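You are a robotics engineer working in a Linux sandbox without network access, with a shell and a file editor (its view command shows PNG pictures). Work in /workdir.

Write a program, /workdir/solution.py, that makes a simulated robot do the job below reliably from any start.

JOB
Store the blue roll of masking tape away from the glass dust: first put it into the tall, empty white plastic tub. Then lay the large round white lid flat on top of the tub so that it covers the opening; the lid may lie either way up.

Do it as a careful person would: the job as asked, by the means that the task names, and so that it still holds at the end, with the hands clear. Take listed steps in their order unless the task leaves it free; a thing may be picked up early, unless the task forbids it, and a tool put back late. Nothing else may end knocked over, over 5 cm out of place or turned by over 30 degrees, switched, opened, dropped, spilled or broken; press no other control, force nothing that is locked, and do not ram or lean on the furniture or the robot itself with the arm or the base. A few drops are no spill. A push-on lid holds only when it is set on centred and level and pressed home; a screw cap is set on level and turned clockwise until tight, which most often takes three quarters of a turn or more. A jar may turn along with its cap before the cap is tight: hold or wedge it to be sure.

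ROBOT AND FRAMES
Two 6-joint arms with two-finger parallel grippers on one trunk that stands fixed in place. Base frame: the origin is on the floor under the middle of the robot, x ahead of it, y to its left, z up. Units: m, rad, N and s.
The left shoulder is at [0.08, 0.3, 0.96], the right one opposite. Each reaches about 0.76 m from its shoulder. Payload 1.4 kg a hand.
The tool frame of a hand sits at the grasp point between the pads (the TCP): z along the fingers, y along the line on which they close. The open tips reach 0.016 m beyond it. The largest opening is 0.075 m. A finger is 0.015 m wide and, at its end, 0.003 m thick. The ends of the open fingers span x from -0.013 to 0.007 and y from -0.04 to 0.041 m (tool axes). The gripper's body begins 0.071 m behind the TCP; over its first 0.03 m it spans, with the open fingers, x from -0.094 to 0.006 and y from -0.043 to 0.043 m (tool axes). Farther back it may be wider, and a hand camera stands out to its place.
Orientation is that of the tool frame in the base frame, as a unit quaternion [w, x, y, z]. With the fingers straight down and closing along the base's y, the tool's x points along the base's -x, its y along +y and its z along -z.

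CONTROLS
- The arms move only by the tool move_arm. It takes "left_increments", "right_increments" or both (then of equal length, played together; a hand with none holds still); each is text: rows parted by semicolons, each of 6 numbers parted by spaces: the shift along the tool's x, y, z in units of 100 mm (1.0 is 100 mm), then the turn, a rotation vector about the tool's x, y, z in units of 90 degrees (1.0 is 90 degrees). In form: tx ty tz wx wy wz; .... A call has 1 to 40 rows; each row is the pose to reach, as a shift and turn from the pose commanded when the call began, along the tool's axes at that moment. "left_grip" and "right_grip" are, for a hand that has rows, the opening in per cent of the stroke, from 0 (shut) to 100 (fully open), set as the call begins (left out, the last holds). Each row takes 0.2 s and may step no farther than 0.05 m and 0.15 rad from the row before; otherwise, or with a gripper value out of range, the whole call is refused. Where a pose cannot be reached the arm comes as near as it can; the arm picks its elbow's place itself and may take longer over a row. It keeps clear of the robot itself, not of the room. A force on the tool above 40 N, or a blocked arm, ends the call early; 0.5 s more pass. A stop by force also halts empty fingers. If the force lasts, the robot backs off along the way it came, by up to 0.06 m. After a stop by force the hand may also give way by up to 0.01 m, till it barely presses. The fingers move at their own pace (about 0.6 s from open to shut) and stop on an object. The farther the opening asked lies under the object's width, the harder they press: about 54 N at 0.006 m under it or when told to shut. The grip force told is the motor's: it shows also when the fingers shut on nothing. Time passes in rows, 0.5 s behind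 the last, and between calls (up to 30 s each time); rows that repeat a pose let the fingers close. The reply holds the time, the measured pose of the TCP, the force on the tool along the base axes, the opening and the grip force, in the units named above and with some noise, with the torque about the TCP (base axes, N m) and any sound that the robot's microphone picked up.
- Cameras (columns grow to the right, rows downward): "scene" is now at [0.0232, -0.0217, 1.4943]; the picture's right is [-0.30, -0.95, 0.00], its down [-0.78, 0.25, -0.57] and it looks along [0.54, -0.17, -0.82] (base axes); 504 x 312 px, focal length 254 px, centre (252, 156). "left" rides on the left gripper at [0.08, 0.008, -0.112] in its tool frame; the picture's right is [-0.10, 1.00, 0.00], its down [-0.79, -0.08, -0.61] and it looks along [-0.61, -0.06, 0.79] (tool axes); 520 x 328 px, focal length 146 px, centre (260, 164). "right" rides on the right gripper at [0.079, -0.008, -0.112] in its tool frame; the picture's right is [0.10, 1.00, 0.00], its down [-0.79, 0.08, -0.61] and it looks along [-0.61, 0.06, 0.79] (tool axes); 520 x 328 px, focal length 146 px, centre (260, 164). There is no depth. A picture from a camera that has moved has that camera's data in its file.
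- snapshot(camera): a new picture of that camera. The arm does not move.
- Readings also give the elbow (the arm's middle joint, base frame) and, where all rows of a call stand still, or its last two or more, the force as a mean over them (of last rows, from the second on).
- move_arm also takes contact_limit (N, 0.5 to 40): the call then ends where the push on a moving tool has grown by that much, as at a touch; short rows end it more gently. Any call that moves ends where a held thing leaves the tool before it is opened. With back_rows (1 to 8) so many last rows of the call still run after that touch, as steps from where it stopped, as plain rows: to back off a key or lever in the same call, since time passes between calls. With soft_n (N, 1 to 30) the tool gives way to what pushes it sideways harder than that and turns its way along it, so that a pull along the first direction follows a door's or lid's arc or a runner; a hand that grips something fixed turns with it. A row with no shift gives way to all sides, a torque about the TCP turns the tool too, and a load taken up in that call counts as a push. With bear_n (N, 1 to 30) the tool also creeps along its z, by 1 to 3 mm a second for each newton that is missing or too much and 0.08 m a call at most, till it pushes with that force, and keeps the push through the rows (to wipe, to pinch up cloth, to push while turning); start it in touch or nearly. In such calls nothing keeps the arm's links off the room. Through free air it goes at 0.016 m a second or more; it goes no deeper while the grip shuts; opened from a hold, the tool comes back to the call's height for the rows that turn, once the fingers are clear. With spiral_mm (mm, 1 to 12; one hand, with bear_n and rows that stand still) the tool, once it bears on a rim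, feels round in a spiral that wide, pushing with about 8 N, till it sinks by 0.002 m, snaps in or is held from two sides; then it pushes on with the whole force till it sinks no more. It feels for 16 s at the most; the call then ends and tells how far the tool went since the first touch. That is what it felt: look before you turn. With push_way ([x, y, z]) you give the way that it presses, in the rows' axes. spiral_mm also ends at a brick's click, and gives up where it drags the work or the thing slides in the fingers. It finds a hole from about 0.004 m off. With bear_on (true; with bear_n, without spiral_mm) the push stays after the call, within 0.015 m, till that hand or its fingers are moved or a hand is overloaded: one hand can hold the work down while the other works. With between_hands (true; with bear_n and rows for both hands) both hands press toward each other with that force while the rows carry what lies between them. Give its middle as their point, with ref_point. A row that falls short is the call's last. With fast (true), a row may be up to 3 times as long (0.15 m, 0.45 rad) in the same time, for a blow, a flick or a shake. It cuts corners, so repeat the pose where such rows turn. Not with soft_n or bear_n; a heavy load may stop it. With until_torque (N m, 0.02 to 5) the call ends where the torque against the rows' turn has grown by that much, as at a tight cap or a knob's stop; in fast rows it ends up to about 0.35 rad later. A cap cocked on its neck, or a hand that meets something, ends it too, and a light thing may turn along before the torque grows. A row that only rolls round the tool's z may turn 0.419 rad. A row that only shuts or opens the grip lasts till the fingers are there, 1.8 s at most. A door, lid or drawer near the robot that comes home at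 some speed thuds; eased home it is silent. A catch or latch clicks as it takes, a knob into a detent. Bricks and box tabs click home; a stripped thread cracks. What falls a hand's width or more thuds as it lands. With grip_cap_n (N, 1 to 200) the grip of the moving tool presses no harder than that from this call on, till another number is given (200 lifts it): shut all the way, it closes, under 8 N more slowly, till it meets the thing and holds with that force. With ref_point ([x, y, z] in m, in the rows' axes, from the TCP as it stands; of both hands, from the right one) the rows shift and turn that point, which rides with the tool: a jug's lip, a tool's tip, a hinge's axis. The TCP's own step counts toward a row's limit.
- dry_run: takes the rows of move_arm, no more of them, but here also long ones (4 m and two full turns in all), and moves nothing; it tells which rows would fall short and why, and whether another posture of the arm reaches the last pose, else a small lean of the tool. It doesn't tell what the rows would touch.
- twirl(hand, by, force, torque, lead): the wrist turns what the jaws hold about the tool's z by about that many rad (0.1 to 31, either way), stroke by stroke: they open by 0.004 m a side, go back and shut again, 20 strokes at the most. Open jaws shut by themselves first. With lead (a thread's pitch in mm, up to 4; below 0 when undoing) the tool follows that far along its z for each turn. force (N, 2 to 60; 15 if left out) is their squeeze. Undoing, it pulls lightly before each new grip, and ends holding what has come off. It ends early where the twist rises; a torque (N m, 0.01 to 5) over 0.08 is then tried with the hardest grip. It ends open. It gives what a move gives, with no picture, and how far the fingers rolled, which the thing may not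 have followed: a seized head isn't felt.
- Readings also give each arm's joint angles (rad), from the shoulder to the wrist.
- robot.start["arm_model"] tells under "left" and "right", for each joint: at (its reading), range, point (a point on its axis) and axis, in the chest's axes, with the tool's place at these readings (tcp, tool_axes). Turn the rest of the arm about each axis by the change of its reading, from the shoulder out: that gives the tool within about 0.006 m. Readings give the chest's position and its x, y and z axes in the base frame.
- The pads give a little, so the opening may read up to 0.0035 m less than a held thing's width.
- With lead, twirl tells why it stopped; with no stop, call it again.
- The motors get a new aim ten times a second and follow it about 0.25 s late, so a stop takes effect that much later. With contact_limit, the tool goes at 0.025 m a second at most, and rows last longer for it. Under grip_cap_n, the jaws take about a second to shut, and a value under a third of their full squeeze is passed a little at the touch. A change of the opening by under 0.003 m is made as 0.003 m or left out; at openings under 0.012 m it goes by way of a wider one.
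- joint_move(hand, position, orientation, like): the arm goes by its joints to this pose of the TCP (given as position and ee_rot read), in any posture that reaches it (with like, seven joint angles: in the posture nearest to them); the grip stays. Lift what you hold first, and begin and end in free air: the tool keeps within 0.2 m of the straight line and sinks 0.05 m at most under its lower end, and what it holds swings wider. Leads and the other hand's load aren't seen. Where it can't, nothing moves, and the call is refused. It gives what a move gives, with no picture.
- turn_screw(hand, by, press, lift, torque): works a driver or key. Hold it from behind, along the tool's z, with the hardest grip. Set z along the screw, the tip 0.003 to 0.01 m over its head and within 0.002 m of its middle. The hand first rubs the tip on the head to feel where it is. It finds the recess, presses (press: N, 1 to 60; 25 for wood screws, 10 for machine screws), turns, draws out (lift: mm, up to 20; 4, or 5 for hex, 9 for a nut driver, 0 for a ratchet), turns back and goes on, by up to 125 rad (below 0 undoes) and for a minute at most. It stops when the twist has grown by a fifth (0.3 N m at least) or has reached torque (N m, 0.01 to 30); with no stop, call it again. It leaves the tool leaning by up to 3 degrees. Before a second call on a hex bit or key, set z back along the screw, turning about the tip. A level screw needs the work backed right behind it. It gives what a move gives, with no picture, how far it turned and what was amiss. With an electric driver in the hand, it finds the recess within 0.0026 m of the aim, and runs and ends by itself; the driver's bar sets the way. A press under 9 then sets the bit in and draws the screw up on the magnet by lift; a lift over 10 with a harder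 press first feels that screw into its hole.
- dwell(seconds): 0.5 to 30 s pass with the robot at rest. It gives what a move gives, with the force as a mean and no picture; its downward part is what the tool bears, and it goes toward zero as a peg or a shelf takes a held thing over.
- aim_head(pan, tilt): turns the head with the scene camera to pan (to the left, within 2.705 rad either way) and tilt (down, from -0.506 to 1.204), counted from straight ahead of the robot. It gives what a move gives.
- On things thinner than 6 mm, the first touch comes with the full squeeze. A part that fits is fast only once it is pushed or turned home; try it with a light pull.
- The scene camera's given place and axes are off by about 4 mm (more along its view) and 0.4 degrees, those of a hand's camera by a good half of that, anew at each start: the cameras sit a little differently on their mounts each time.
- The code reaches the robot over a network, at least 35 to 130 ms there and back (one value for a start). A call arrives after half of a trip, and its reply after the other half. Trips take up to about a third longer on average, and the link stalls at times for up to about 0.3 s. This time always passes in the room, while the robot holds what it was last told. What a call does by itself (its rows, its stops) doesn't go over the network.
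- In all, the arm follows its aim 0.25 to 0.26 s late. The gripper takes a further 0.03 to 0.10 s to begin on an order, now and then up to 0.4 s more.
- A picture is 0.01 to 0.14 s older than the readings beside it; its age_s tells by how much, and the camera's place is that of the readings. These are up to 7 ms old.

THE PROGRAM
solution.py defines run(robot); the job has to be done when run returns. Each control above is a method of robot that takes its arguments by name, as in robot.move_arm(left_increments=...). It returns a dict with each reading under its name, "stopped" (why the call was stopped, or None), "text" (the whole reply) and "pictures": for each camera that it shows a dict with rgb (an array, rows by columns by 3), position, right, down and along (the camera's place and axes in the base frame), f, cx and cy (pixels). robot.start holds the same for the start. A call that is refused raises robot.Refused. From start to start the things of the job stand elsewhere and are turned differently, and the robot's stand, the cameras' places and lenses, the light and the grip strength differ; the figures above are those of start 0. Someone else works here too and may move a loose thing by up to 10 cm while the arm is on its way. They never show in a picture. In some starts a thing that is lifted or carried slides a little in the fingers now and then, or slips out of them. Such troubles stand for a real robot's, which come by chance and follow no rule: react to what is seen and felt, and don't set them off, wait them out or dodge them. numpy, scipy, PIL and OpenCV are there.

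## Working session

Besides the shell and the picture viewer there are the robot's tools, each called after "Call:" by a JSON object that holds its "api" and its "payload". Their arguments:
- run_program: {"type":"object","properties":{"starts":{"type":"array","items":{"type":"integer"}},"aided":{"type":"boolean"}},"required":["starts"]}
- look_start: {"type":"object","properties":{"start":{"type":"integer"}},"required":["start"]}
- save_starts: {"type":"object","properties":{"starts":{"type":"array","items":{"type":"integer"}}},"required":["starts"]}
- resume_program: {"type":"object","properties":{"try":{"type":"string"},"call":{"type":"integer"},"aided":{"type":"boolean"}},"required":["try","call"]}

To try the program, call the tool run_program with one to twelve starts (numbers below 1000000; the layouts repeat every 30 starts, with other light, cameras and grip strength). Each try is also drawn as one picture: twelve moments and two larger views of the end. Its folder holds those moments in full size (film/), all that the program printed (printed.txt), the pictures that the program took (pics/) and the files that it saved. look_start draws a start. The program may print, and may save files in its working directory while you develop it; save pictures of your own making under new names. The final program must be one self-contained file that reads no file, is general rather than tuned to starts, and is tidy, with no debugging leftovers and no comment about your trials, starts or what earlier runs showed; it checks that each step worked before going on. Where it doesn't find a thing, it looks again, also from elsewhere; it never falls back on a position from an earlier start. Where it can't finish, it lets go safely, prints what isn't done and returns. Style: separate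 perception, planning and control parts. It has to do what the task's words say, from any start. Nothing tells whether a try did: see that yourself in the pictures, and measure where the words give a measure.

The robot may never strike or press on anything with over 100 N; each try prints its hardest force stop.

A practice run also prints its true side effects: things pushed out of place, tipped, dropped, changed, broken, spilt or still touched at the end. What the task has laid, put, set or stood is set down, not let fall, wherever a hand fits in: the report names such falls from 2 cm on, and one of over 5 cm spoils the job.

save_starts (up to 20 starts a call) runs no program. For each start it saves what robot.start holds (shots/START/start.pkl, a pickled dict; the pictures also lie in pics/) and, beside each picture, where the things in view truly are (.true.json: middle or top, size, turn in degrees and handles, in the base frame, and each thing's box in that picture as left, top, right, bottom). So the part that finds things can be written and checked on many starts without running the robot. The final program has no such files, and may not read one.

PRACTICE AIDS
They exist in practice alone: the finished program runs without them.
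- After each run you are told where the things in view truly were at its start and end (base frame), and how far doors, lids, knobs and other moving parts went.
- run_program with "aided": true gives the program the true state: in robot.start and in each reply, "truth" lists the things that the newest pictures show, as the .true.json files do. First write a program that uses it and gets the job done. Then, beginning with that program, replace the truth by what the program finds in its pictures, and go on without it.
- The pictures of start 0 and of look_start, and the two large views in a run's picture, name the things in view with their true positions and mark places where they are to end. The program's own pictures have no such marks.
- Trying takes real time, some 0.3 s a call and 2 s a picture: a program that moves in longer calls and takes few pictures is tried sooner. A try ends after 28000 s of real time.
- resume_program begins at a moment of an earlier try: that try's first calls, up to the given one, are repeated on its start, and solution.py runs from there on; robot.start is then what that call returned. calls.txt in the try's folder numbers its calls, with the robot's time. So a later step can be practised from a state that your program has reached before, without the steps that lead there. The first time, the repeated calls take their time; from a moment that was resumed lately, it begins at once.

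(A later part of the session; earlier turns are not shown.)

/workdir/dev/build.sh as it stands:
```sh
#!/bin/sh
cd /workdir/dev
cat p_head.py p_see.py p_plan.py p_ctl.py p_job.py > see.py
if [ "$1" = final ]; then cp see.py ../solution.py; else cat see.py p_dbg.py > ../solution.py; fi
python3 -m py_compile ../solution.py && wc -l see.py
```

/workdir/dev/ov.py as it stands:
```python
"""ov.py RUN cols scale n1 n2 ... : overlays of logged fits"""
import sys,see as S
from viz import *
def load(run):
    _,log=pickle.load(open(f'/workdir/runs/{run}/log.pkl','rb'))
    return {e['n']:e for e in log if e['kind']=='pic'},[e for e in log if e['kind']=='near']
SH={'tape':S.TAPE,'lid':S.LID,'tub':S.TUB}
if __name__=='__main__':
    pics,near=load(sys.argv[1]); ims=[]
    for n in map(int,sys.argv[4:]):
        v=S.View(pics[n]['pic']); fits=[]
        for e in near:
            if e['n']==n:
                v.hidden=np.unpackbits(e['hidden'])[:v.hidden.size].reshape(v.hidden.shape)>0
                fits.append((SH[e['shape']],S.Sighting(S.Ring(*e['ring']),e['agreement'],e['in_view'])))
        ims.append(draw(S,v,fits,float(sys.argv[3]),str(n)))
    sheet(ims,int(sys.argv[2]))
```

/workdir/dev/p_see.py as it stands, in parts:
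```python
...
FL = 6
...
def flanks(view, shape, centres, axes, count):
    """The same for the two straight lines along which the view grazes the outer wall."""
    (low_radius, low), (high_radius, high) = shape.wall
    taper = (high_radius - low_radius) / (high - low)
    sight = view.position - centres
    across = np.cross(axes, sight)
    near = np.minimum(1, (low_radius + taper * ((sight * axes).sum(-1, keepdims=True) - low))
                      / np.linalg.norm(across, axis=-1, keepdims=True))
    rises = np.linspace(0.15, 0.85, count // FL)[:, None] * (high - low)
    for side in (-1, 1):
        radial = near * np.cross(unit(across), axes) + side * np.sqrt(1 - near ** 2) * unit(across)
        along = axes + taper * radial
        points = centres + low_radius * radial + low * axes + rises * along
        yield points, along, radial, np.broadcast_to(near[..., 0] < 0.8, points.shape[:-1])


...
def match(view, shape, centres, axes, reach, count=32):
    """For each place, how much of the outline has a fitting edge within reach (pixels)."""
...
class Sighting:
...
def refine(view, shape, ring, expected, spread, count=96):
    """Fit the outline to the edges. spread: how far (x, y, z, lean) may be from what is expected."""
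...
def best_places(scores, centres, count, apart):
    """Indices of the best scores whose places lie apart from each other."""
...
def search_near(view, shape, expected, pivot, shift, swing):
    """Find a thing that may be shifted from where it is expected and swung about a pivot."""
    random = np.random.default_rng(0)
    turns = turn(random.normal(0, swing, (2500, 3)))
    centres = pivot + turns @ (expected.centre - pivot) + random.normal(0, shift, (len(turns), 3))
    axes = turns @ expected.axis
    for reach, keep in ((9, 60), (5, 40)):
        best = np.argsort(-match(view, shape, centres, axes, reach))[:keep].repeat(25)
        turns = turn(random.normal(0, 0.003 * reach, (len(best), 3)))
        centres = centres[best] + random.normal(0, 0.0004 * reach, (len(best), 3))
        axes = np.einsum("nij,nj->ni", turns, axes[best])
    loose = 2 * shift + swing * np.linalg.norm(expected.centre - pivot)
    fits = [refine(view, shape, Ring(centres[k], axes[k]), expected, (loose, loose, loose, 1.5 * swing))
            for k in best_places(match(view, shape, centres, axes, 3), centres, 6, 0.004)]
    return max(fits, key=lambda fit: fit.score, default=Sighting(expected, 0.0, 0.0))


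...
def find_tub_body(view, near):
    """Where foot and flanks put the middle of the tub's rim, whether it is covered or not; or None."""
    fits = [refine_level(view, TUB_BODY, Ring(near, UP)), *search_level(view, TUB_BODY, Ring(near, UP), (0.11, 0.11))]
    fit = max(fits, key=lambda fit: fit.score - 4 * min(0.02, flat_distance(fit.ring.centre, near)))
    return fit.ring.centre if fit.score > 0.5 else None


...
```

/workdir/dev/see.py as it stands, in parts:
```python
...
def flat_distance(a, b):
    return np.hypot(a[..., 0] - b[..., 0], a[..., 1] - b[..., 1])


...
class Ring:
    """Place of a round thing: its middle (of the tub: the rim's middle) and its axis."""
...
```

```bash
cd /workdir/dev; cat p_job.py; cat p_dbg.py
```

```text
# --------------------------------------------------------------------------------- job

HEAD_ANGLES = [(0.0, 0.95), (0.5, 1.0), (-0.5, 1.0)]
LID_ON_TUB_Z = RIM_Z + LID_H / 2
LID_CENTRED = 0.005     # the lid is set again while it lies farther off the tub's middle
LID_COVERS = LID_FOOT_R - (TUB_R - TUB_WALL)
TRIES = 10


def seeming(centre, pivot, skew):
    """Where a level thing seems to be to the camera of a hand that is skewed about this pivot."""
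    return Ring(pivot + skew.T @ (centre - pivot), skew.T @ UP)


class Job:
    def __init__(self, robot):
        self.rig = Rig(robot)
        self.hands = self.rig.hands
        self.tub = None         # middle of its rim, as the head camera sees it
        self.body_to_rim = np.zeros(3)      # by this the head camera sees the rim off from the tub's body
        self.plan = None        # for the thing in hand
        self.taken_at = None    # middle of that thing when its holder took it
        self.stances = []       # where the hands have been sent to in this step

    # Looking.

    def overviews(self):
        """Pictures of the bench: from the head in several directions, then from the free hands."""
        for pan, tilt in HEAD_ANGLES:
            yield self.rig.head_view(pan, tilt)
        for hand in self.hands.values():
            if not hand.hold:
                hand.follow([hand.arm.drawn_in(-0.3)])
                view = self.rig.view(hand.side)
                hand.follow([hand.arm.drawn_in()])
                yield view

    def search(self, shape, z):
        """The middle of a thing that lies level at this height, and the picture that shows it."""
        for view in self.overviews():
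            if (centre := find_level(view, shape, z)) is not None:
                return centre, view
        return None, None

    def find_tub(self):
        tub, view = self.search(TUB, RIM_Z)
        if tub is None:
            raise Setback("the tub is nowhere to be seen")
        body = find_tub_body(view, tub)
        agrees = body is not None and flat_distance(body, tub) < 0.012
        self.tub, self.body_to_rim = tub, (tub - body if agrees else np.zeros(3))

    def lid_offset(self):
        """How far the lid lies off the tub's middle, or None if it doesn't lie level on top of it."""
        for view in self.overviews():
            shape, centre = top_of_tub(view, self.tub)
            if shape is TUB:
                break
            if shape is LID:
                body = find_tub_body(view, self.tub)
                if body is not None and flat_distance(body + self.body_to_rim, self.tub) > 0.002:
                    self.tub = body + self.body_to_rim
                return at_height(centre - self.tub, 0)
        return None

    def sight(self, hand, view, shape, centre, skew, most_change=0.035):
        """Find a level thing near centre in a hand's picture. Gives its middle and the hand's skew:
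        the turn by which the hand truly differs from its readings, told by the thing's seeming lean."""
        pivot = hand.pose.p
        ring = find_near(view, shape, seeming(centre, pivot, skew), pivot)
        if ring is None:
            raise Setback(f"the {shape.name} isn't where it was")
        skew = turn_onto(ring.axis, UP)
        seen = pivot + skew @ (ring.centre - pivot)
        if np.linalg.norm(seen - centre) > most_change:
            raise Setback(f"the {shape.name} has moved")
        return seen, skew

    def check_hold(self, hand):
        """Measure how the thing sits in the hand. Gives the picture, without the part that the thing covers."""
        view, hold, pose = self.rig.view(hand.side), hand.hold, hand.pose
        ring = find_near(view, hold.shape, hold.ring.carried_by(pose), pose.p, shift=0.004)
        if ring is not None:
            hand.hold = replace(hold, ring=ring.seen_from(pose))
        view.hide(pose.place(hand.hold.points()))
        return view

    # Taking things.

    def tried(self, places):
        """How often a hand has been sent near each place: a new try had better come from another side."""
        return sum(flat_distance(places, stance) < 0.06 for stance in self.stances)

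    def hindrance(self, view):
        return lambda places: clutter(view, places) + self.tried(places)

    def take(self, hand, hold, aim):
        """Close in on a thing by sight and grip it; aim is about the pose of the hand then. Gives the skew."""
        centre, way_out, skew = hold.ring.carried_by(aim).centre, aim.R @ hold.way_out, np.eye(3)
        hand.set_opening(hold.opening)
        hand.travel(hand.arm.near(aim.shifted(0.05 * way_out + 0.06 * UP)), self.tub)
        for back, most_change in ((0.05, 0.05), (0.025, 0.02), (0.008, 0.015)):
            centre, skew = self.sight(hand, self.rig.view(hand.side), hold.shape, centre, skew, most_change)
            goal = hold.nearest_pose(centre, aim).turned(skew.T)
            hand.mark_way_out(goal.p + 0.07 * way_out - hand.pose.p)
            hand.slide_to(goal.shifted(back * way_out))
        hand.slide_to(goal, 0.006)
        hand.set_opening(0)
        if not hand.grips(hold):
            raise Setback(f"the {hand.side} hand missed the {hold.shape.name}")
        hand.hold, hand.way_back, self.taken_at = hold, [], centre
        return skew

    def pick_up(self, plan, lift=0.1):
        hand, self.plan = self.hands[plan.pick.side], plan
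        self.stances.append(plan.pick.pose.p)
        skew = self.take(hand, plan.pick.hold, plan.pick.pose)
        hand.slide_to(hand.pose.shifted(lift * UP))
        self.check_hold(hand)
        return skew

    def holder(self):
        return next((hand for hand in self.hands.values() if hand.hold), None)

    def carrier(self):
        """The hand that is to bring the thing to the tub; the other one passes it on first if it has it."""
        giver, taker = self.holder(), self.hands[self.plan.carrier]
        if giver is not taker:
            give, take = meeting(giver.arm, giver.hold, taker.arm, self.plan.hold, self.taken_at, self.tub)
            giver.travel(give, self.tub)
            self.take(taker, self.plan.hold, taker.arm.pose(take))
            self.let_go(giver, 0.06)
            self.park(giver)
        return taker

    def let_go(self, hand, rise=0.0):
        """Open a little and draw back: straight up by rise, or else the way that the hand came."""
        hold, hand.hold = hand.hold, None
        hand.set_opening(hold.thickness + RELEASE)
        if rise:
            hand.mark_way_out(rise * UP)
        hand.draw_back()

    def park(self, hand):
        if self.tub is None:
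            hand.follow([hand.arm.drawn_in()])
        else:
            hand.travel(hand.arm.drawn_in(), self.tub)

    # The steps.

    def clear_view(self):
        for hand in self.hands.values():
            hand.rise()
            self.park(hand)

    def stow_tape(self):
        self.find_tub()
        if not self.holder():
            tape, view = self.search(TAPE, BENCH_Z + TAPE_H / 2)
            if tape is None:
                hand = min(self.hands.values(), key=lambda h: flat_distance(h.arm.points[0], self.tub))
                hand.travel(over_tub(hand.arm, face_hold(hand.arm), self.tub), self.tub)
                return self.check_tape_in_tub(hand, self.tub, np.eye(3))
            self.pick_up(plan_tape(self.rig.arms, tape, self.tub, self.hindrance(view)))
        self.lower_into_tub(self.carrier())

    def lower_into_tub(self, hand):
        hand.travel(over_tub(hand.arm, hand.hold, self.tub), self.tub)
        tub, skew = seen_from_above = self.sight(hand, self.check_hold(hand), TUB, self.tub, np.eye(3))
        for down_to in (RIM_Z + 0.005, RIM_Z - 0.04, BENCH_Z):
            path, heights = way_into_tub(hand.arm, hand.posture, hand.hold, tub, skew)
            if heights[-1] > tub[2] - 0.02:
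                raise Setback("the hand finds no way into the tub")
            path = path[:1 + np.count_nonzero(heights[1:] > down_to)]
            hand.way_back = [*path[::-1], *hand.way_back]
            hand.follow(path, 0.012)
            if down_to > BENCH_Z:
                tub, skew = self.sight(hand, self.check_hold(hand), TUB, tub, skew)
        self.let_go(hand)
        self.check_tape_in_tub(hand, *seen_from_above)

    def check_tape_in_tub(self, hand, tub, skew):
        """Look down into the tub, and park the hand."""
        view = self.rig.view(hand.side)
        tub, skew = self.sight(hand, view, TUB, tub, skew)
        if blue_share(view, seeming(tub, hand.pose.p, skew), 0.9 * TUB_R) < 0.005:
            raise Setback("the tape isn't seen in the tub")
        self.park(hand)

    def cover_tub(self):
        if self.holder() or self.lid_offset() is None:
            self.find_tub()
            if not self.holder():
                lid, view = self.search(LID, BENCH_Z + LID_H / 2)
                if lid is None:
                    raise Setback("the lid is nowhere to be seen")
                self.pick_up(plan_lid(self.rig.arms, lid, self.tub, self.hindrance(view)))
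            self.lay_on_tub(self.carrier())
        for allowed in (LID_CENTRED, LID_CENTRED, LID_COVERS):
            off = self.lid_offset()
            if off is None:
                raise Setback("the lid doesn't lie on the tub")
            if np.linalg.norm(off) < allowed:
                return
            self.centre_lid(off)
        raise Setback("the lid isn't seen to cover the tub")

    def lay_on_tub(self, hand):
        (costs,), (postures,) = seat_costs(hand.arm, [hand.hold], self.tub)
        if costs.min() >= UNFIT:
            raise Setback(f"the {hand.side} arm can't bring the lid to the tub")
        aims = hand.arm.chain(postures)[0]
        aim = aims[np.argmin(costs + self.tried(aims.p))]
        self.stances.append(aim.p)
        hand.travel(hand.arm.near(lookout(aim, hand.hold, 0.15)), self.tub)
        self.seat_lid(hand, aim, *self.sight(hand, self.check_hold(hand), TUB, self.tub, np.eye(3)))

    def centre_lid(self, off):
        """Lift the lid from the tub a little and set it down anew."""
        lid = at_height(self.tub + off, LID_ON_TUB_Z)
        pick = cheapest(picks(self.rig.arms, LID, lid, self.tub, None), "the lid")
        skew = self.pick_up(Plan(pick, pick.side, pick.hold, pick.cost), lift=0.02)
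        self.seat_lid(self.hands[pick.side], pick.pose, self.taken_at - off - LID_H / 2 * UP, skew)

    def seat_lid(self, hand, aim, tub, skew):
        """Hold the lid level over the tub, line it up with the rim that shows below it, and set it down."""
        def move_to(gap, aside=0.0, step=0.015):
            pose = hand.hold.nearest_pose(tub + (LID_H / 2 + gap) * UP, aim)
            hand.slide_to(lookout(pose, hand.hold, aside).turned(skew.T), step)
            hand.mark_way_out((0.05 - gap) * UP)

        move_to(0.04, aside=0.03)
        view, pivot = self.check_hold(hand), hand.pose.p
        rim = find_rim_arc(view, seeming(tub, pivot, skew))
        if rim is None:
            raise Setback("the tub's rim isn't seen under the lid")
        tub = pivot + skew @ (rim.centre - pivot)
        move_to(0.012)
        self.check_hold(hand)
        move_to(0.0, step=0.004)
        self.let_go(hand)
        self.park(hand)

    # Trying again, and giving up.

    def recover(self):
        """Bring the hands back into free air; they keep what they hold."""
        for hand in sorted(self.hands.values(), key=lambda h: h.hold is not None):
            if not hand.hold and hand.way_back:
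                hand.set_opening(max(hand.width, 0.04))
            hand.draw_back()
            self.park(hand)

    def put_down(self):
        """Set down what is still held, below where it was taken."""
        if hand := self.holder():
            on_tub = flat_distance(self.taken_at, self.tub) < TUB_R
            support = at_height(self.taken_at, RIM_Z if on_tub else BENCH_Z)
            way = way_onto_support(hand.arm, hand.hold, support, self.tub)
            hand.travel(way[0], self.tub)
            hand.way_back = list(way[::-1])
            hand.follow(way, 0.012)
            self.let_go(hand)
            self.park(hand)

    def leave_off(self):
        self.recover()
        self.put_down()

    def attempt(self, step):
        """Do a step, and after a setback try again from a new look; if that doesn't help, from a new grip."""
        self.stances, tries_in_hand = [], 0
        for count in range(TRIES):
            try:
                if count:
                    self.recover()
                tries_in_hand = tries_in_hand + 1 if self.holder() else 0
                if tries_in_hand > 2:
                    self.put_down()
                step()
                return True
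            except Setback as setback:
                print(f"Setback: {setback}.")
        return False


def run(robot):
    job = Job(robot)
    if not (job.attempt(job.clear_view) and job.attempt(job.stow_tape)):
        job.attempt(job.leave_off)
        print("Not done: the tape is not in the tub, and the lid is not on it.")
    elif not job.attempt(job.cover_tub):
        job.attempt(job.leave_off)
        print("Not done: the tape is in the tub, but the lid does not cover it.")
    else:
        print("Done: the tape is in the tub and the lid covers it.")


# ---- development hooks
import pickle, time
np.set_printoptions(precision=1, suppress=True, linewidth=200)
LOG = []; LINES = []; TRUTH = {}; STATE = {}
NAMES = {'tape': 'masking tape', 'lid': 'kiln wash tub lid', 'tub': 'kiln wash tub'}
def say(*a):
    LINES.append('%5.1f ' % STATE['rig'].readings['t'] + ' '.join(str(x) for x in a))
def note_truth(r):
    for t in r.get('truth') or []:
        for k, n in NAMES.items():
            if t['name'] == n: TRUTH[k] = np.array(t['centre']) + ([0, 0, .125] if k == 'tub' else 0)
_init = Rig.__init__
def init(self, robot):
    _init(self, robot); STATE['rig'] = self; STATE['n'] = 0; STATE['arm_model'] = {k: robot.start[k] for k in ('arm_model', 'chest position', 'chest axes')}
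    snap = robot.snapshot
    class Proxy:
        def __getattr__(s, k): return getattr(robot, k)
        def snapshot(s, camera):
            r = snap(camera=camera); note_truth(r); STATE['n'] += 1
            LOG.append(dict(kind='pic', n=STATE['n'], camera=camera, pic=r['pictures'][camera], truth=r.get('truth'), readings={k: v for k, v in self.readings.items() if k not in ('pictures', 'arm_model')}))
            return r
    self.robot = Proxy()
Rig.__init__ = init
_move = Rig.move
def move(self, **o):
    s = _move(self, **o); r = self.readings
    if 'heard' in r['text']: say('HEARD', [l for l in r['text'].split('\n') if 'heard' in l])
    if s: say('STOP', s)
    for h in ('left', 'right'):
        if h + '_grip' in o: say('grip', h, round(o[h + '_grip']), 'w', r[h + '_width'], 'F', r[h + '_ft_force'])
    return s
Rig.move = move
_follow = Hand.follow
def follow(self, corners, step=0.03):
    try: _follow(self, corners, step)
    finally:
        g = self.arm.pose(corners[-1]); p = self.pose
        say('move', self.side, 'to', g.p * 1000, 'err', (p.p - g.p) * 1000, np.degrees(self.posture - corners[-1]), 'w', self.width, 'F', self.rig.readings[self.side + '_ft_force'])
Hand.follow = follow
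_near = search_near
def search_near(view, shape, expected, pivot, shift, swing, *a, **k):
    f = _near(view, shape, expected, pivot, shift, swing, *a, **k)
    LOG.append(dict(kind='near', n=STATE['n'], shape=shape.name, hidden=np.packbits(view.hidden), expected=(expected.centre, expected.axis), pivot=pivot, shift=shift, swing=swing, ring=(f.ring.centre, f.ring.axis), agreement=f.agreement, in_view=f.in_view))
    say('  pic', STATE['n'], 'near', shape.name, 'score %.2f agr %.2f view %.2f' % (f.score, f.agreement, f.in_view), 'd', (f.ring.centre - expected.centre) * 1000, 'dlean %.1f' % np.degrees(np.arccos(min(1, f.ring.axis @ expected.axis))))
    return f
_level = find_level
def find_level(view, shape, z, *a, **k):
    r = _level(view, shape, z, *a, **k)
    say('  pic', STATE['n'], 'level', shape.name, round(z,4), None if r is None else r * 1000, '' if r is None or shape.name not in TRUTH else 'err %s' % ((r - TRUTH[shape.name]) * 1000))
    return r
_sight = Job.sight
def sight(self, hand, view, shape, *a, **k):
    c, skew = _sight(self, hand, view, shape, *a, **k)
    say('  sight', shape.name, c * 1000, 'skew', np.degrees(turn_vector(skew)), 'err %s' % ((c - TRUTH[shape.name]) * 1000) if shape.name in TRUTH else '')
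    return c, skew
Job.sight = sight
_check = Job.check_hold
def check_hold(self, hand):
    v = _check(self, hand); say('  hold', hand.hold.shape.name, hand.hold.ring.centre * 1000, hand.hold.ring.axis * 100, 'truth %s' % (TRUTH[hand.hold.shape.name] * 1000) if hand.hold.shape.name in TRUTH else ''); return v
Job.check_hold = check_hold
_pick = Job.pick_up
def pick_up(self, plan, **k):
    say('PLAN', plan.pick.hold.shape.name, plan.pick.side, plan.pick.hold.ring.centre * 1000, 'slant %.0f' % np.degrees(np.arcsin(-plan.pick.hold.ring.axis[0])), 'at', plan.pick.pose.p*1000, 'carrier', plan.carrier, plan.hold.ring.axis, 'cost %.1f %.1f' % (plan.pick.cost, plan.cost)); return _pick(self, plan, **k)
Job.pick_up = pick_up
_off = Job.lid_offset
def lid_offset(self):
    o = _off(self); say('  OFFSET', None if o is None else o * 1000, 'true', (TRUTH['lid'] - TRUTH['tub'] * [1, 1, 0]) * 1000 if 'lid' in TRUTH else ''); return o
Job.lid_offset = lid_offset
_body = find_tub_body
def find_tub_body(view, near):
    b = _body(view, near); say('  body', None if b is None else (b - near) * 1000); return b
_top = top_of_tub
def top_of_tub(view, tub):
    r = _top(view, tub); say('  pic', STATE['n'], 'top', r[0] and r[0].name); return r
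_arc = find_rim_arc
def find_rim_arc(view, expected):
    r = _arc(view, expected); f = r and refine_level(view, TUB, r, 256)
    say('  pic', STATE['n'], 'arc', r and ((r.centre - expected.centre) * 1000), f and 'agr %.2f view %.2f' % (f.agreement, f.in_view))
    LOG.append(dict(kind='near', n=STATE['n'], shape='tub', hidden=np.packbits(view.hidden), expected=(expected.centre, expected.axis), pivot=expected.centre, shift=0, swing=0, ring=((r or expected).centre, (r or expected).axis), agreement=f.agreement if f else 0, in_view=f.in_view if f else 0))
    return r
_blue = blue_share
def blue_share(*a):
    b = _blue(*a); say('  blue %.3f' % b); return b
blue_share = blue_share
_print = print
def print(*a):
    say('PRINT', *a); _print(*a)
_run = run
def run(robot):
    try: _run(robot)
    finally:
        open('trace.txt', 'w').write('\n'.join(LINES) + '\n'); pickle.dump((STATE['arm_model'], LOG), open('log.pkl', 'wb'))
```

```bash
cd /workdir/dev; cat t21.py; echo ------; cat t19.py; echo -----; cat ovm.py; cat res.py; ls ../runs | tail -40
```

```text
import see as S,glob,sys
from ov import *
from multiprocessing import Pool
np.set_printoptions(precision=1,suppress=True,linewidth=200)
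def view_of(p,arms):
    v=S.View(p['pic']); r=p['readings']; side=p['camera']; v.hide(S.PLATE)
    pose=arms[side].pose(np.array(r[side+'_joint angles'])[S.Arm.JOINTS])
    for part in S.gripper_parts(r[side+'_width']): v.hide(pose.place(part))
    return v,pose
def one(run):
    am,_=pickle.load(open(run+'/log.pkl','rb')); arms={s:S.Arm(am,s) for s in('left','right')}
    pics,near=load(run.split('/')[-1]); out=[]
    es=[e for e in near if e['shape']=='tape' and pics[e['n']]['camera']=='right' and pics[e['n']]['readings']['right_width']>.05 and .8<e['ring'][0][2]]
    for e in es:
        v,pose=view_of(pics[e['n']],arms); ex=S.Ring(*e['expected']); row=[]
        first=not any(x['n']==e['n']-1 for x in es)
        for fl,sh in ((6,.008),(3,.015 if first else .005),(2,.015 if first else .005)):
            S.FL=fl; f=S.search_near(v,S.TAPE,ex,e['pivot'],sh,.06); row.append((f.score,(f.ring.centre-true_centre(pics[e['n']]['truth'],'tape'))*1000))
        out.append((run[14:],e['n'],first,row))
    return out
if __name__=='__main__':
    R=sum(Pool(8).map(one,sorted(glob.glob('/workdir/runs/01*'))),[]); J=[[],[],[]]; SC=[[],[],[]]
    for k,(run,n,first,row) in enumerate(R):
        jumps=[0 if first else np.linalg.norm(a[1]-b[1]) for a,b in zip(row,R[k-1][3])]
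        for i in range(3):
            SC[i].append(row[i][0])
            if not first: J[i].append(jumps[i])
        if max(jumps)>12 or min(r[0] for r in row)<.6: print(run,n,first,' | '.join('%.2f %s %.0f'%(*r,j) for r,j in zip(row,jumps)))
    for i in range(3): print('jump mean %.1f max %.1f'%(np.mean(J[i]),max(J[i])),'score mean %.2f min %.2f'%(np.mean(SC[i]),min(SC[i])),len(J[i]))
------
import see as S,glob,sys
from ov import *
np.set_printoptions(precision=1,suppress=True,linewidth=200)
for run in sorted(glob.glob('/workdir/runs/0*')):
    try: pics,near=load(run.split('/')[-1])
    except Exception as e: continue
    sc=[p for p in pics.values() if p['camera']=='scene']; out=run.split('/')[-1].ljust(12); tub=None
    for p in sc:
        v=S.View(p['pic']); c=true_centre(p['truth'],'tub'); l=true_centre(p['truth'],'lid')
        if c is None or l is None or min(p['readings'][h+'_position'][0] for h in('left','right'))>.17 or max(p['readings'][h+'_position'][0] for h in('left','right'))>.17: continue
        if l[2]<.76:
            if tub is None:
                tub=S.find_level(v,S.TUB,.99); t0=c
                out+=' lid %.2f tape %.2f open %.2f/%.2f'%(S.rate_level(v,S.LID,np.array([.45,0,.749]),(.42,.75))[0],S.rate_level(v,S.TAPE,np.array([.45,0,.7525]),(.42,.75))[0],S.rate_level(v,S.TUB,tub,(.15,.15))[0],S.rate_level(v,S.LID,tub+.009*S.UP,(.15,.15))[0])
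        elif l[2]<1.001:
            r,m=S.rate_level(v,S.LID,tub+.009*S.UP,(.15,.15))
            out+=' | %.2f/%.2f %s'%(r,S.rate_level(v,S.TUB,tub,(.15,.15))[0],((m-tub)-(l-t0))[:2]*1000)
    print(out)
-----
"""ovm.py cols scale RUN:n ..."""
from ov import *
ims=[]
for a in sys.argv[3:]:
    run,ns=a.split(':'); pics,near=load(run)
    for n in map(int,ns.split(',')):
        v=S.View(pics[n]['pic']); fits=[]
        for e in near:
            if e['n']==n:
                v.hidden=np.unpackbits(e['hidden'])[:v.hidden.size].reshape(v.hidden.shape)>0
                fits.append((SH[e['shape']],S.Sighting(S.Ring(*e['ring']),e['agreement'],e['in_view'])))
        ims.append(draw(S,v,fits,float(sys.argv[2]),run+' '+str(n)))
sheet(ims,int(sys.argv[1]))
"""res.py RUNPREFIX [pattern]: short digest of traces"""
import sys,glob,re
pat=re.compile(sys.argv[2] if len(sys.argv)>2 else 'PLAN|PRINT|STOP|HEARD|sight|level|blue')
for d in sorted(glob.glob(f'/workdir/runs/{sys.argv[1]}*')):
    print('==',d.split('/')[-1])
    for l in open(d+'/trace.txt'):
        if pat.search(l): print(re.sub(r'\s+',' ',l.strip())[:170])
005_start11
006_start4
007_start14
007_start26
007_start5
007_start8
008_start0
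009_start0
009_start14
009_start2
010_start0
010_start19
010_start2
010_start21
010_start3
010_start7
011_start1
011_start10
011_start12
011_start13
011_start15
011_start21
011_start6
011_start9
012_start1
012_start16
012_start17
012_start18
012_start20
012_start21
012_start22
012_start9
013_start22
013_start23
013_start24
013_start25
013_start27
013_start28
013_start29
013_start49
```

```bash
cd /workdir/dev; python3 res.py 013_start28 '.' | sed -n 1,90p; python3 ovm.py 2 1.8 013_start28:9,10,16,17
```

```text
== 013_start28
1.4 grip left 40 w 0.0297 F [-0.1, -0.2, -0.4]
4.4 move left to [ 365.6 299.1 1056.6] err [1.2 0.3 1.6] [ 0. 0. -0.4 0. 0.2 0.3] w 0.0297 F [1.5, 0.3, 0.1]
7.9 move left to [ 150.4 533.1 1070. ] err [-0.7 -1.7 1.7] [-0.2 -0.3 -0.2 0.4 -0.3 -0.2] w 0.0297 F [1.6, -0.4, -0.6]
9.2 grip right 40 w 0.0297 F [-0.2, 0.5, -0.2]
12.2 move right to [ 275.8 -302.3 1054.4] err [-1.6 -0.7 1. ] [-0.4 -0.5 0.1 0.1 -0.4 -0.4] w 0.0297 F [0.5, 0.6, -2.6]
15.6 move right to [ 150.4 -532.9 1070. ] err [-0.9 -1.8 -1.5] [-0.2 0.4 0. -0.2 0.2 0.2] w 0.0297 F [0.1, 4.0, -3.7]
17.0 pic 1 level tub 0.99 [ 539.3 -403.1 990. ] err [-10.7 8.9 0. ]
17.0 body [ 5.9 -4.7 0. ]
17.0 pic 1 level tape 0.7525 [488.2 83.1 752.5] err [-6.8 1.1 0.5]
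17.0 PLAN tape left [ 4.2 -47. 9. ] slant 25 at [504.2 127.3 762.5] carrier right [ 0. -1. 0.] cost 0.0 5.2
20.5 grip left 60 w 0.0446 F [1.0, 0.3, -0.6]
26.8 move left to [504.2 127.3 872.5] err [4.6 4.5 3.2] [-0.5 -0. -0.6 0.1 0.4 -0.4] w 0.0446 F [-5.9, 3.1, 0.1]
26.8 pic 2 near tape score 0.85 agr 0.85 view 1.00 d [ 4.4 1.6 -2.1] dlean 1.3
26.8 sight tape [492.5 87.5 749.4] skew [ 1.3 -0. 0. ] err [-2.5 5.5 -2.6]
29.2 move left to [508.6 131.6 809.4] err [ 1.8 1.1 -1.3] [-0.1 0.4 -0.3 -0.1 0.4 -0.1] w 0.0446 F [-0.7, -1.1, 1.4]
29.2 pic 3 near tape score 0.53 agr 0.55 view 0.83 d [ 58.1 22.5 -11.6] dlean 8.8
29.2 PRINT Setback: the tape has moved.
30.6 grip left 59 w 0.0446 F [0.7, -0.5, 1.4]
32.3 move left to [508.6 131.6 829.4] err [-0.8 0.5 0.6] [-0. -0.3 0.5 -0.2 -0. 0.1] w 0.0446 F [-0.1, 0.7, 2.4]
38.8 move left to [ 150.4 533.1 1070. ] err [ 0.5 0.7 -0.2] [ 0.6 -0. 0.1 -0.3 0.9 0.5] w 0.0446 F [2.1, 1.3, 1.8]
40.0 move right to [ 150.4 -532.9 1070. ] err [-1. 1.8 -0.1] [-0.1 -0.4 0.3 0.1 -0.1 -0.4] w 0.0297 F [-0.5, -1.1, 1.8]
40.0 pic 4 level tub 0.99 [ 539.3 -403.2 990. ] err [-10.7 8.8 0. ]
40.0 body [ 5.7 -4.5 0. ]
40.0 pic 4 level tape 0.7525 [571.6 119.6 752.5] err [-7.4 0.6 0.5]
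40.0 PLAN tape left [ 4.2 -47. 9. ] slant 25 at [579.8 165.9 762.5] carrier right [ 0. -1. 0.] cost 0.0 5.2
43.0 grip left 60 w 0.0446 F [1.2, 1.6, 2.5]
49.7 move left to [579.8 165.9 872.5] err [-0.1 -1.2 2. ] [ 0. 0.2 -0.9 0.8 -0.2 0.3] w 0.0446 F [-12.8, 4.3, -1.5]
49.7 pic 5 near tape score 0.88 agr 0.88 view 1.00 d [ 4.3 1.2 -2.4] dlean 1.0
49.7 sight tape [575.7 123. 749.3] skew [1. 0.1 0. ] err [-3.3 4. -2.7]
52.1 move left to [583.9 169.3 809.3] err [3.5 0.5 0.3] [-0.1 0.4 -0.7 -0.2 0. -0.1] w 0.0446 F [-1.2, -0.5, 1.0]
52.1 pic 6 near tape score 0.85 agr 0.85 view 0.96 d [ 3.4 0.3 -0.6] dlean 0.4
52.1 sight tape [579.5 123.3 748.8] skew [ 1. -0.3 0. ] err [ 0.5 4.3 -3.2]
53.6 move left to [587.7 169.6 783.7] err [-1.5 2.3 -6.4] [-0.2 1.1 -0.8 0.7 0. 0.1] w 0.0446 F [-6.3, 1.2, -0.1]
53.6 pic 7 near tape score 0.81 agr 0.85 view 0.83 d [ 1.6 -0.9 0.5] dlean 0.1
53.6 sight tape [581.1 122.3 749.3] skew [ 0.9 -0.3 0. ] err [ 2.1 3.3 -2.7]
54.9 move left to [589.3 168.6 767.3] err [ 0.6 0.1 -6. ] [ 0. 1.1 -0.7 -0. 0.2 -0.2] w 0.0446 F [-4.2, 2.1, 1.3]
55.9 move left to [589.3 168.6 759.3] err [ 1.7 1.6 -1.5] [-0.2 0.2 0.2 -0.7 0.1 0.2] w 0.0446 F [7.7, -1.5, -0.3]
57.1 grip left 0 w 0.0168 F [1.7, -0.5, 0.8]
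59.5 move left to [590.7 169.2 857.7] err [ -4.7 0.2 -14.9] [ 0.1 0.8 1.7 -1.1 0.1 -0. ] w 0.0165 F [3.3, 0.1, -3.5]
59.5 pic 8 near tape score 0.77 agr 0.87 view 0.61 d [4.8 0.4 1.3] dlean 0.7
59.5 hold tape [ -0.6 -45.8 9.7] [-42.1 1.3 -90.7] truth [579. 123. 837.]
63.6 move left to [541.1 151.9 909.1] err [-0.7 2. 1.8] [-0.1 -0.6 0.6 -0.2 0.4 -0. ] w 0.0165 F [-0.7, 0.7, -2.1]
64.8 grip right 75 w 0.0554 F [-0.9, 0.2, 0.1]
74.8 move right to [458.9 41. 960. ] err [-2. 0.9 -1.8] [ 0.3 -0.1 0.2 0.4 0.2 -0.1] w 0.0554 F [0.9, -0.2, 2.6]
74.8 pic 9 near tape score 0.75 agr 0.86 view 0.59 d [ 5.3 16.7 1. ] dlean 4.5
74.8 sight tape [528. 121.9 894.8] skew [-4.5 -0.3 0. ] err [ 8. 9.9 -10.2]
77.2 move right to [464.5 53. 894.9] err [1.5 1.6 1.2] [-0. 0.2 -0.6 0.2 0. -0.2] w 0.0554 F [-1.7, -2.2, 3.4]
77.2 pic 10 near tape score 0.88 agr 0.90 view 0.87 d [ 0.9 20.4 4.9] dlean 1.3
77.2 PRINT Setback: the tape has moved.
78.5 grip right 74 w 0.0554 F [-0.8, -1.3, 3.5]
80.7 move right to [449.2 40.1 894.9] err [1. 1.8 0.7] [-0.1 0.4 -0.4 -0.5 -0.6 -0. ] w 0.0554 F [-1.3, -1.8, 3.4]
91.3 move right to [ 150.4 -532.9 1070. ] err [-0.4 0.4 0.1] [-0.6 -0.2 0.2 -0.1 -0.9 -0.1] w 0.0554 F [0.7, -0.7, -1.3]
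97.6 move left to [ 150.4 533.1 1070. ] err [-2.7 -3.3 -5.9] [-0.9 -0.7 1.7 -0.4 -0.9 -0.3] w 0.0165 F [1.3, 1.5, 0.4]
97.6 pic 11 level tub 0.99 [ 539.3 -403.1 990. ] err [-10.7 8.9 0. ]
97.6 body [ 5.9 -4.7 0. ]
105.9 move left to [541.1 151.9 909.1] err [1.2 2.8 0.8] [-0.3 0.2 -0.6 0.5 0.1 -0.2] w 0.0165 F [-4.3, 0.9, -2.4]
106.9 grip right 75 w 0.0554 F [0.7, -0.2, -1.4]
116.9 move right to [458.9 41. 960. ] err [-1.4 0.5 -0.1] [ 0.3 -0.2 0.1 0.4 0.5 -0.1] w 0.0554 F [-0.5, 0.2, 2.2]
116.9 pic 12 near tape score 0.74 agr 0.85 view 0.56 d [ 6.4 12.5 0.3] dlean 3.5
116.9 sight tape [529.8 118.9 896.7] skew [-3.4 -0.9 0. ] err [ 8.8 6.9 -6.3]
119.3 move right to [466.3 49.9 896.8] err [ 0.7 -0.6 1.5] [-0.1 0. -0. -0.4 0. -0.2] w 0.0554 F [-1.9, -1.4, 3.3]
119.3 pic 13 near tape score 0.86 agr 0.88 view 0.91 d [-0.8 2.6 0.8] dlean 1.1
119.3 sight tape [529. 121.5 899. ] skew [-2.3 -1.1 0. ] err [ 8. 9.5 -4. ]
120.8 move right to [484.6 68.6 899. ] err [-0.7 0.9 2.9] [ 0.1 -0.2 0.1 -0.3 -0.1 0.1] w 0.0554 F [-2.0, -0.6, -0.7]
120.8 pic 14 near tape score 0.85 agr 0.88 view 0.87 d [ 1.1 16.6 1.3] dlean 2.1
120.8 PRINT Setback: the tape has moved.
122.2 grip right 74 w 0.0554 F [-2.1, -1.3, 2.8]
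123.7 move right to [450.2 39.7 899.1] err [-2. -1.6 -5.9] [ 0. 0.4 0.5 -0.1 -0.1 -0.2] w 0.0554 F [3.2, 1.9, -5.1]
134.3 move right to [ 150.4 -532.9 1070. ] err [-1.5 -1. 0. ] [-0.4 -0. 0. -0.1 0. -0.2] w 0.0554 F [1.6, 0.4, -1.4]
140.6 move left to [ 150.4 533.1 1070. ] err [-3.2 -2.5 -5. ] [-0.7 -0.5 1.4 -0.3 -0.4 -0. ] w 0.0165 F [2.0, 2.2, 2.3]
140.6 pic 15 level tub 0.99 [ 539.3 -403.1 990. ] err [-10.7 8.9 0. ]
140.6 body [ 5.9 -4.6 0. ]
148.8 move left to [541.1 151.9 909.1] err [-1.2 -1.7 -2.7] [ 0.3 0.2 0.3 -0.2 0.3 -0. ] w 0.0165 F [-5.2, 1.8, -1.3]
149.8 grip right 75 w 0.0554 F [0.9, -0.5, -1.6]
159.8 move right to [458.9 41. 960. ] err [-1.4 0.9 -0.9] [ 0.3 -0.1 0. 0.4 0.4 0.1] w 0.0554 F [0.8, 1.0, 2.2]
159.8 pic 16 near tape score 0.75 agr 0.87 view 0.56 d [ 6.9 11.7 -3.3] dlean 4.7
159.8 sight tape [529.3 116.3 890.4] skew [-4.7 -0. 0. ] err [ 10.3 9.3 -10.6]
162.2 move right to [465.9 47.4 890.5] err [1.2 1.2 1.7] [-0. 0.4 -0.5 -0.5 -0. -0.5] w 0.0554 F [-2.2, -2.3, 3.1]
162.2 pic 17 near tape score 0.91 agr 0.93 view 0.87 d [ 0.6 20.3 4.6] dlean 0.9
162.2 PRINT Setback: the tape has moved.
163.5 grip right 74 w 0.0554 F [-1.7, -2.4, 2.4]
165.6 move right to [450.5 34.5 890.5] err [-0.4 -0.1 -1.1] [-0. 0.4 0. -0.6 -0.1 0.4] w 0.0554 F [0.4, 0.2, 0.6]
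176.3 move right to [ 150.4 -532.9 1070. ] err [-3.1 -1.1 -0.1] [-0.9 0.1 -0.1 0.1 -0.3 -0.4] w 0.0554 F [1.0, 0.3, -1.4]
182.6 move left to [ 150.4 533.1 1070. ] err [-3.4 -1.2 -5.2] [-0.7 -0.3 1.3 -0.4 -0.3 -0.4] w 0.0165 F [1.4, -1.3, -1.4]
189.4 move left to [576.3 168. 909.1] err [-1.8 -1.9 -1.1] [ 0.1 0.2 -0.3 0.5 -0.3 0.3] w 0.0165 F [-7.6, 2.2, -2.9]
193.4 move left to [596.4 161.1 764.3] err [ 0.5 -1.4 -6. ] [ 0.1 1.3 -1.3 0.4 0.1 0.4] w 0.0165 F [1.8, 0.2, -1.0]
194.6 grip left 43 w 0.0323 F [1.2, -0.4, -1.9]
198.4 move left to [576.3 168. 909.1] err [ 1.7 -0.9 8.8] [ 0.1 -1. 0.1 -0.3 0.1 -0. ] w 0.0323 F [0.7, -0.1, -1.7]
204.9 move left to [ 150.4 533.1 1070. ] err [-4.1 -1.5 -1.7] [-1.7 -1.1 1.3 -0.6 -1.7 -1.1] w 0.0323 F [1.0, 1.6, 1.7]
```

View /workdir/pics/m.png

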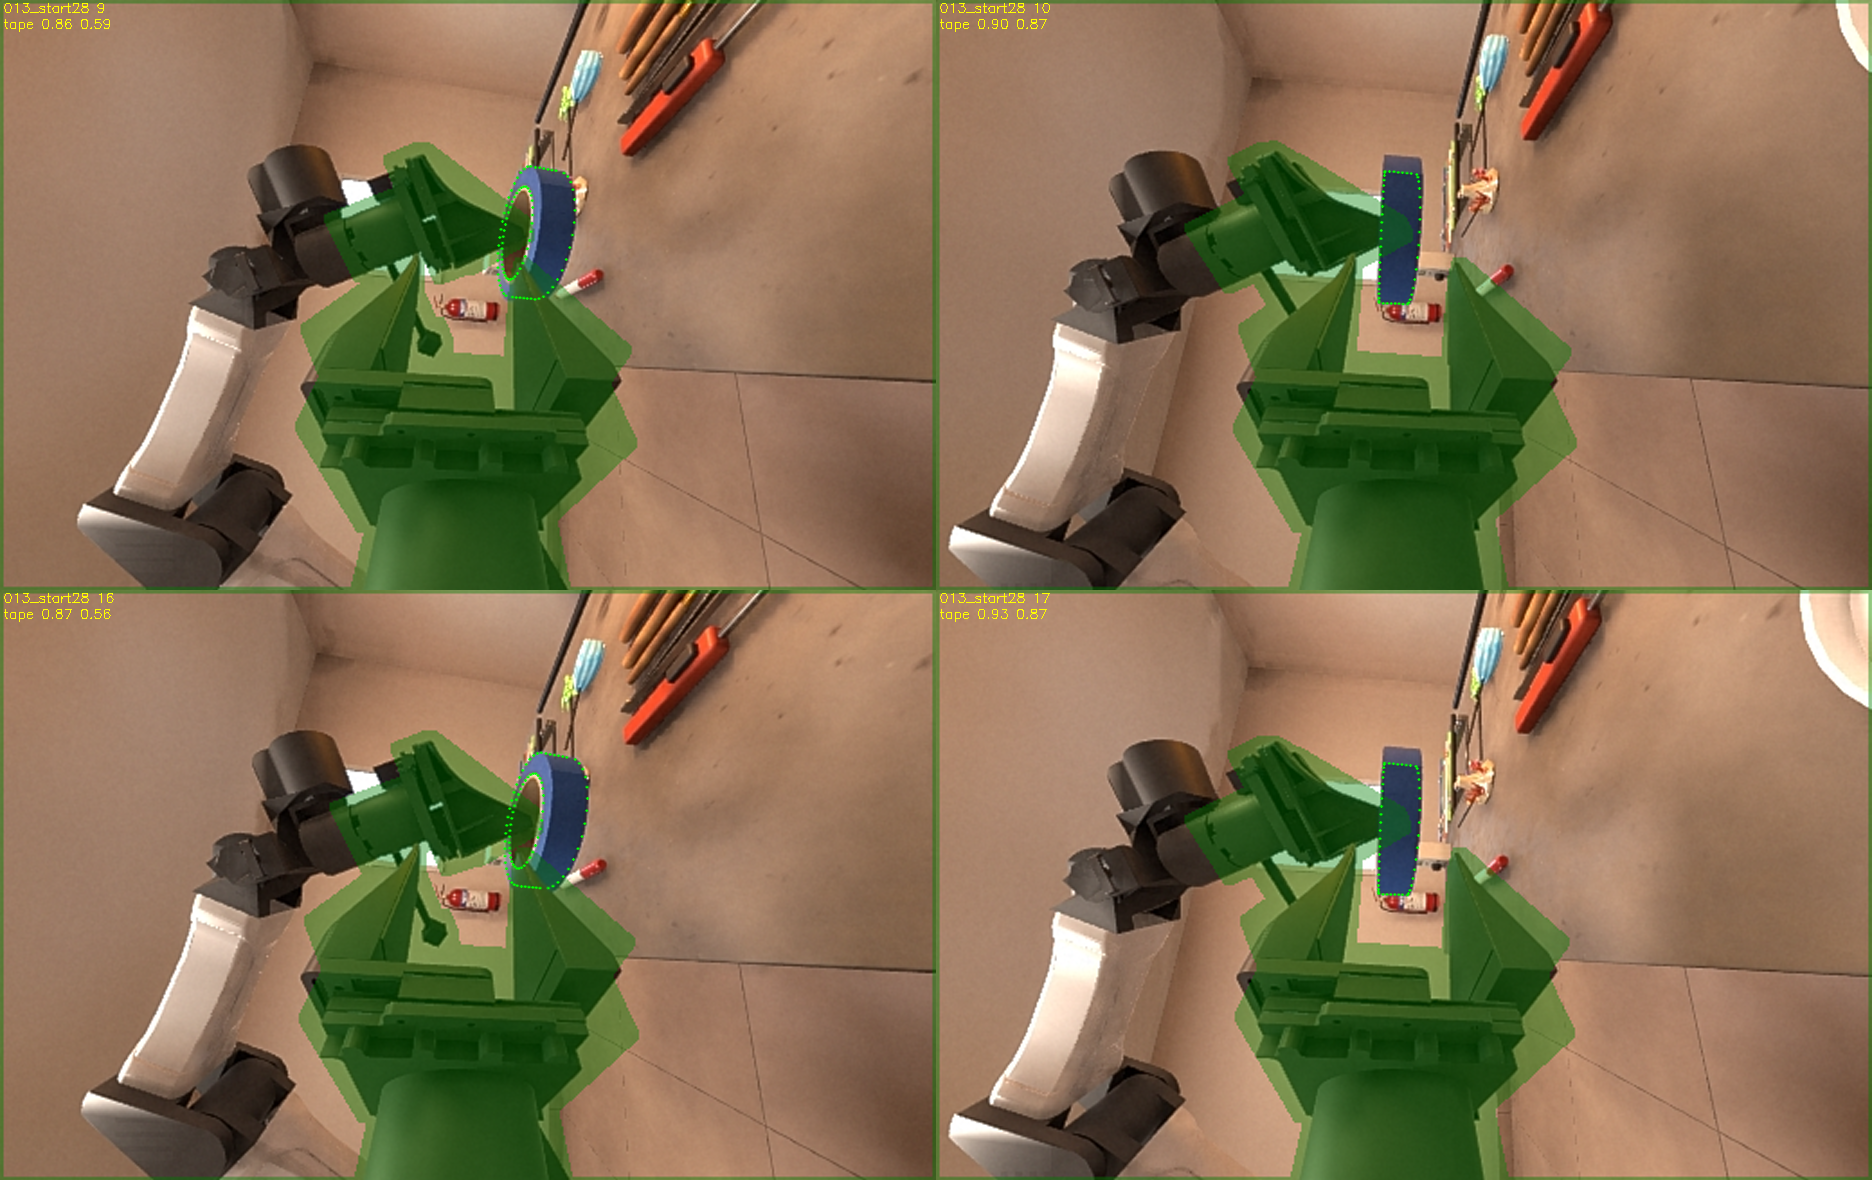

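```bash
cd /workdir/dev; python3 - <<'E'
import re
s=open('p_see.py').read()
s=s.replace('FL = 6\n','').replace('count // FL','count // 3')
s=s.replace('''    fits = [refine(view, shape, Ring(centres[k], axes[k]), expected, (loose, loose, loose, 1.5 * swing))
            for k in best_places(match(view, shape, centres, axes, 3), centres, 6, 0.004)]
    return max(fits, key=lambda fit: fit.score, default=Sighting(expected, 0.0, 0.0))
''','''    seeds = [Ring(centres[k], axes[k]) for k in best_places(match(view, shape, centres, axes, 3), centres, 8, 0.004)]
    return likeliest([refine(view, shape, seed, expected, (loose, loose, loose, 1.5 * swing))
                      for seed in [expected, *seeds]], expected.centre)
''')
s=s.replace('''def search_near(''','''def likeliest(fits, near):
    """The best fit; of those about as good, the one nearest to where the thing should be."""
    return max(fits, key=lambda fit: fit.score - 4 * min(0.02, np.linalg.norm(fit.ring.centre - near)))


def search_near(''')
s=s.replace('''    fit = max(fits, key=lambda fit: fit.score - 4 * min(0.02, flat_distance(fit.ring.centre, near)))
''','''    fit = likeliest(fits, near)
''')
open('p_see.py','w').write(s)
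t=open('t21.py').read()
t=t.replace("for fl,sh in ((6,.008),(3,.015 if first else .005),(2,.015 if first else .005)):","for fl,sh in ((6,.008),(3,.015 if first else .005),(2,.015 if first else .003)):").replace('Pool(8)','Pool(2)')
open('t21.py','w').write(t)
E
./build.sh; time python3 t21.py
```

```text
1268 see.py
013_start27 6 True 0.30 [-22.   12.4  -7.7] 0 | 0.83 [-22.4   5.1  35.5] 0 | 0.83 [-22.4   5.1  35.5] 0
013_start49 7 False 0.83 [-15.7  28.4  20.6] 16 | 0.85 [-16.4  30.9  17.5] 18 | 0.83 [-15.6  28.1  20.6] 16
jump mean 4.3 max 15.9 score mean 0.81 min 0.30 59
jump mean 4.3 max 18.3 score mean 0.82 min 0.64 59
jump mean 4.2 max 15.6 score mean 0.82 min 0.64 59
real	0m33.756s
user	1m3.777s
sys	0m1.038s
```

```bash
cd /workdir/dev; python3 res.py 013_start49 '.' | sed -n 22,50p; python3 ovm.py 2 1.8 013_start49:6,7,8,9
```

```text
32.5 move left to [313.4 231.3 774.1] err [-2.8 -0.8 -3.2] [ 0.1 0.6 0.2 -0.4 -0.2 0.2] w 0.0455 F [0.2, 0.2, 0.6]
33.5 move left to [313.4 231.3 766.1] err [-1.6 0.5 -2.2] [-0.1 0.4 0.2 -0.3 -0.1 -0. ] w 0.0455 F [0.2, -0.5, 2.3]
34.7 grip left 0 w 0.0179 F [1.5, -0.2, 2.3]
37.1 move left to [311.6 232.6 864. ] err [ 0.7 0.7 -0.1] [-0.1 0. -0. -0.1 0.2 -0.2] w 0.0179 F [-0.1, 0.0, -1.6]
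37.1 pic 5 near tape score 0.69 agr 0.77 view 0.64 d [-2.5 1.1 3.8] dlean 3.0
37.1 hold tape [ 3.7 -48.9 5.1] [-34. 5.3 -93.9] truth [269. 215. 854.]
42.0 move left to [325.8 300.3 988.6] err [-1.9 1. -1.2] [ 0. -0.2 0.4 0.1 0.4 0.3] w 0.0177 F [0.1, -0.6, -2.4]
43.2 grip right 75 w 0.0554 F [-0.2, 0.9, 0.7]
53.5 move right to [ 295.6 161.2 1040. ] err [-5.1 0.5 -5.7] [ 0.6 0.5 0.8 -1.2 0.2 0.4] w 0.0554 F [1.9, 0.6, 2.8]
53.5 pic 6 near tape score 0.74 agr 0.87 view 0.53 d [-5.4 15. 13.9] dlean 5.4
53.5 sight tape [310.7 263.4 984. ] skew [-5.4 0.1 0. ] err [-10.3 8.4 9. ]
55.9 move right to [290.2 171.9 984. ] err [-0.4 -0.2 -4.6] [ 0. 0.2 0.2 0.5 -0.1 -0.1] w 0.0554 F [0.6, -2.4, 1.0]
55.9 pic 7 near tape score 0.88 agr 0.95 view 0.72 d [-6.1 23.6 1.9] dlean 2.5
55.9 PRINT Setback: the tape has moved.
57.3 grip right 74 w 0.0554 F [-0.5, -2.9, 1.9]
59.1 move right to [283.4 153.1 984. ] err [-2.7 -0.7 -1.5] [ 0.2 -0.1 0.5 -0.2 -0. -0. ] w 0.0554 F [0.4, 0.8, 2.9]
69.9 move right to [ 150.8 -532.8 1070. ] err [0.5 1.2 3. ] [ 0.2 -0.2 -0.5 0.4 0. 0.2] w 0.0554 F [0.6, -1.0, -0.4]
73.6 move left to [ 150.8 533.2 1070. ] err [-2.7 -2.7 -0. ] [-0.2 -0.3 0.1 0.6 0.3 0.2] w 0.0177 F [0.3, 0.0, -3.5]
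73.6 pic 8 level tub 0.99 [ 613.7 -161.4 990. ] err [-3.3 -7.4 0. ]
73.6 body [ 1.6 -1.2 0. ]
79.0 move left to [325.8 300.3 988.6] err [ 0.9 -1. -3.5] [ 0.1 0.6 0.2 -0.3 -0.1 0.1] w 0.0177 F [-0.6, -0.3, 1.1]
80.0 grip right 75 w 0.0554 F [1.3, -0.6, -0.6]
90.3 move right to [ 295.6 161.2 1040. ] err [-0.2 0.4 -0.8] [-0.1 -0.1 -0.1 0.6 -0.4 -0.2] w 0.0554 F [0.0, -0.9, 3.7]
90.3 pic 9 near tape score 0.71 agr 0.87 view 0.47 d [-1.8 12.3 11.7] dlean 4.5
90.3 sight tape [314.4 260.9 983.7] skew [-4.5 0. 0. ] err [-8.6 6.9 11.7]
92.8 move right to [293.8 169.4 983.7] err [-0.2 -0.5 0.2] [-0.1 -0.3 0.2 0.3 -0.3 -0.3] w 0.0554 F [-0.5, -2.6, 1.5]
92.8 pic 10 near tape score 0.85 agr 0.90 view 0.75 d [-5.1 17.3 -0.2] dlean 1.8
92.8 sight tape [309.1 278.2 984.4] skew [-3.5 -1.4 0. ] err [-13.9 24.2 12.4]
94.8 move right to [297.1 210.2 984.4] err [ 1.2 -0.7 4.7] [-0.3 0.1 0. -1.3 -0.5 -0.1] w 0.0554 F [-0.6, -3.8, 1.2]
```

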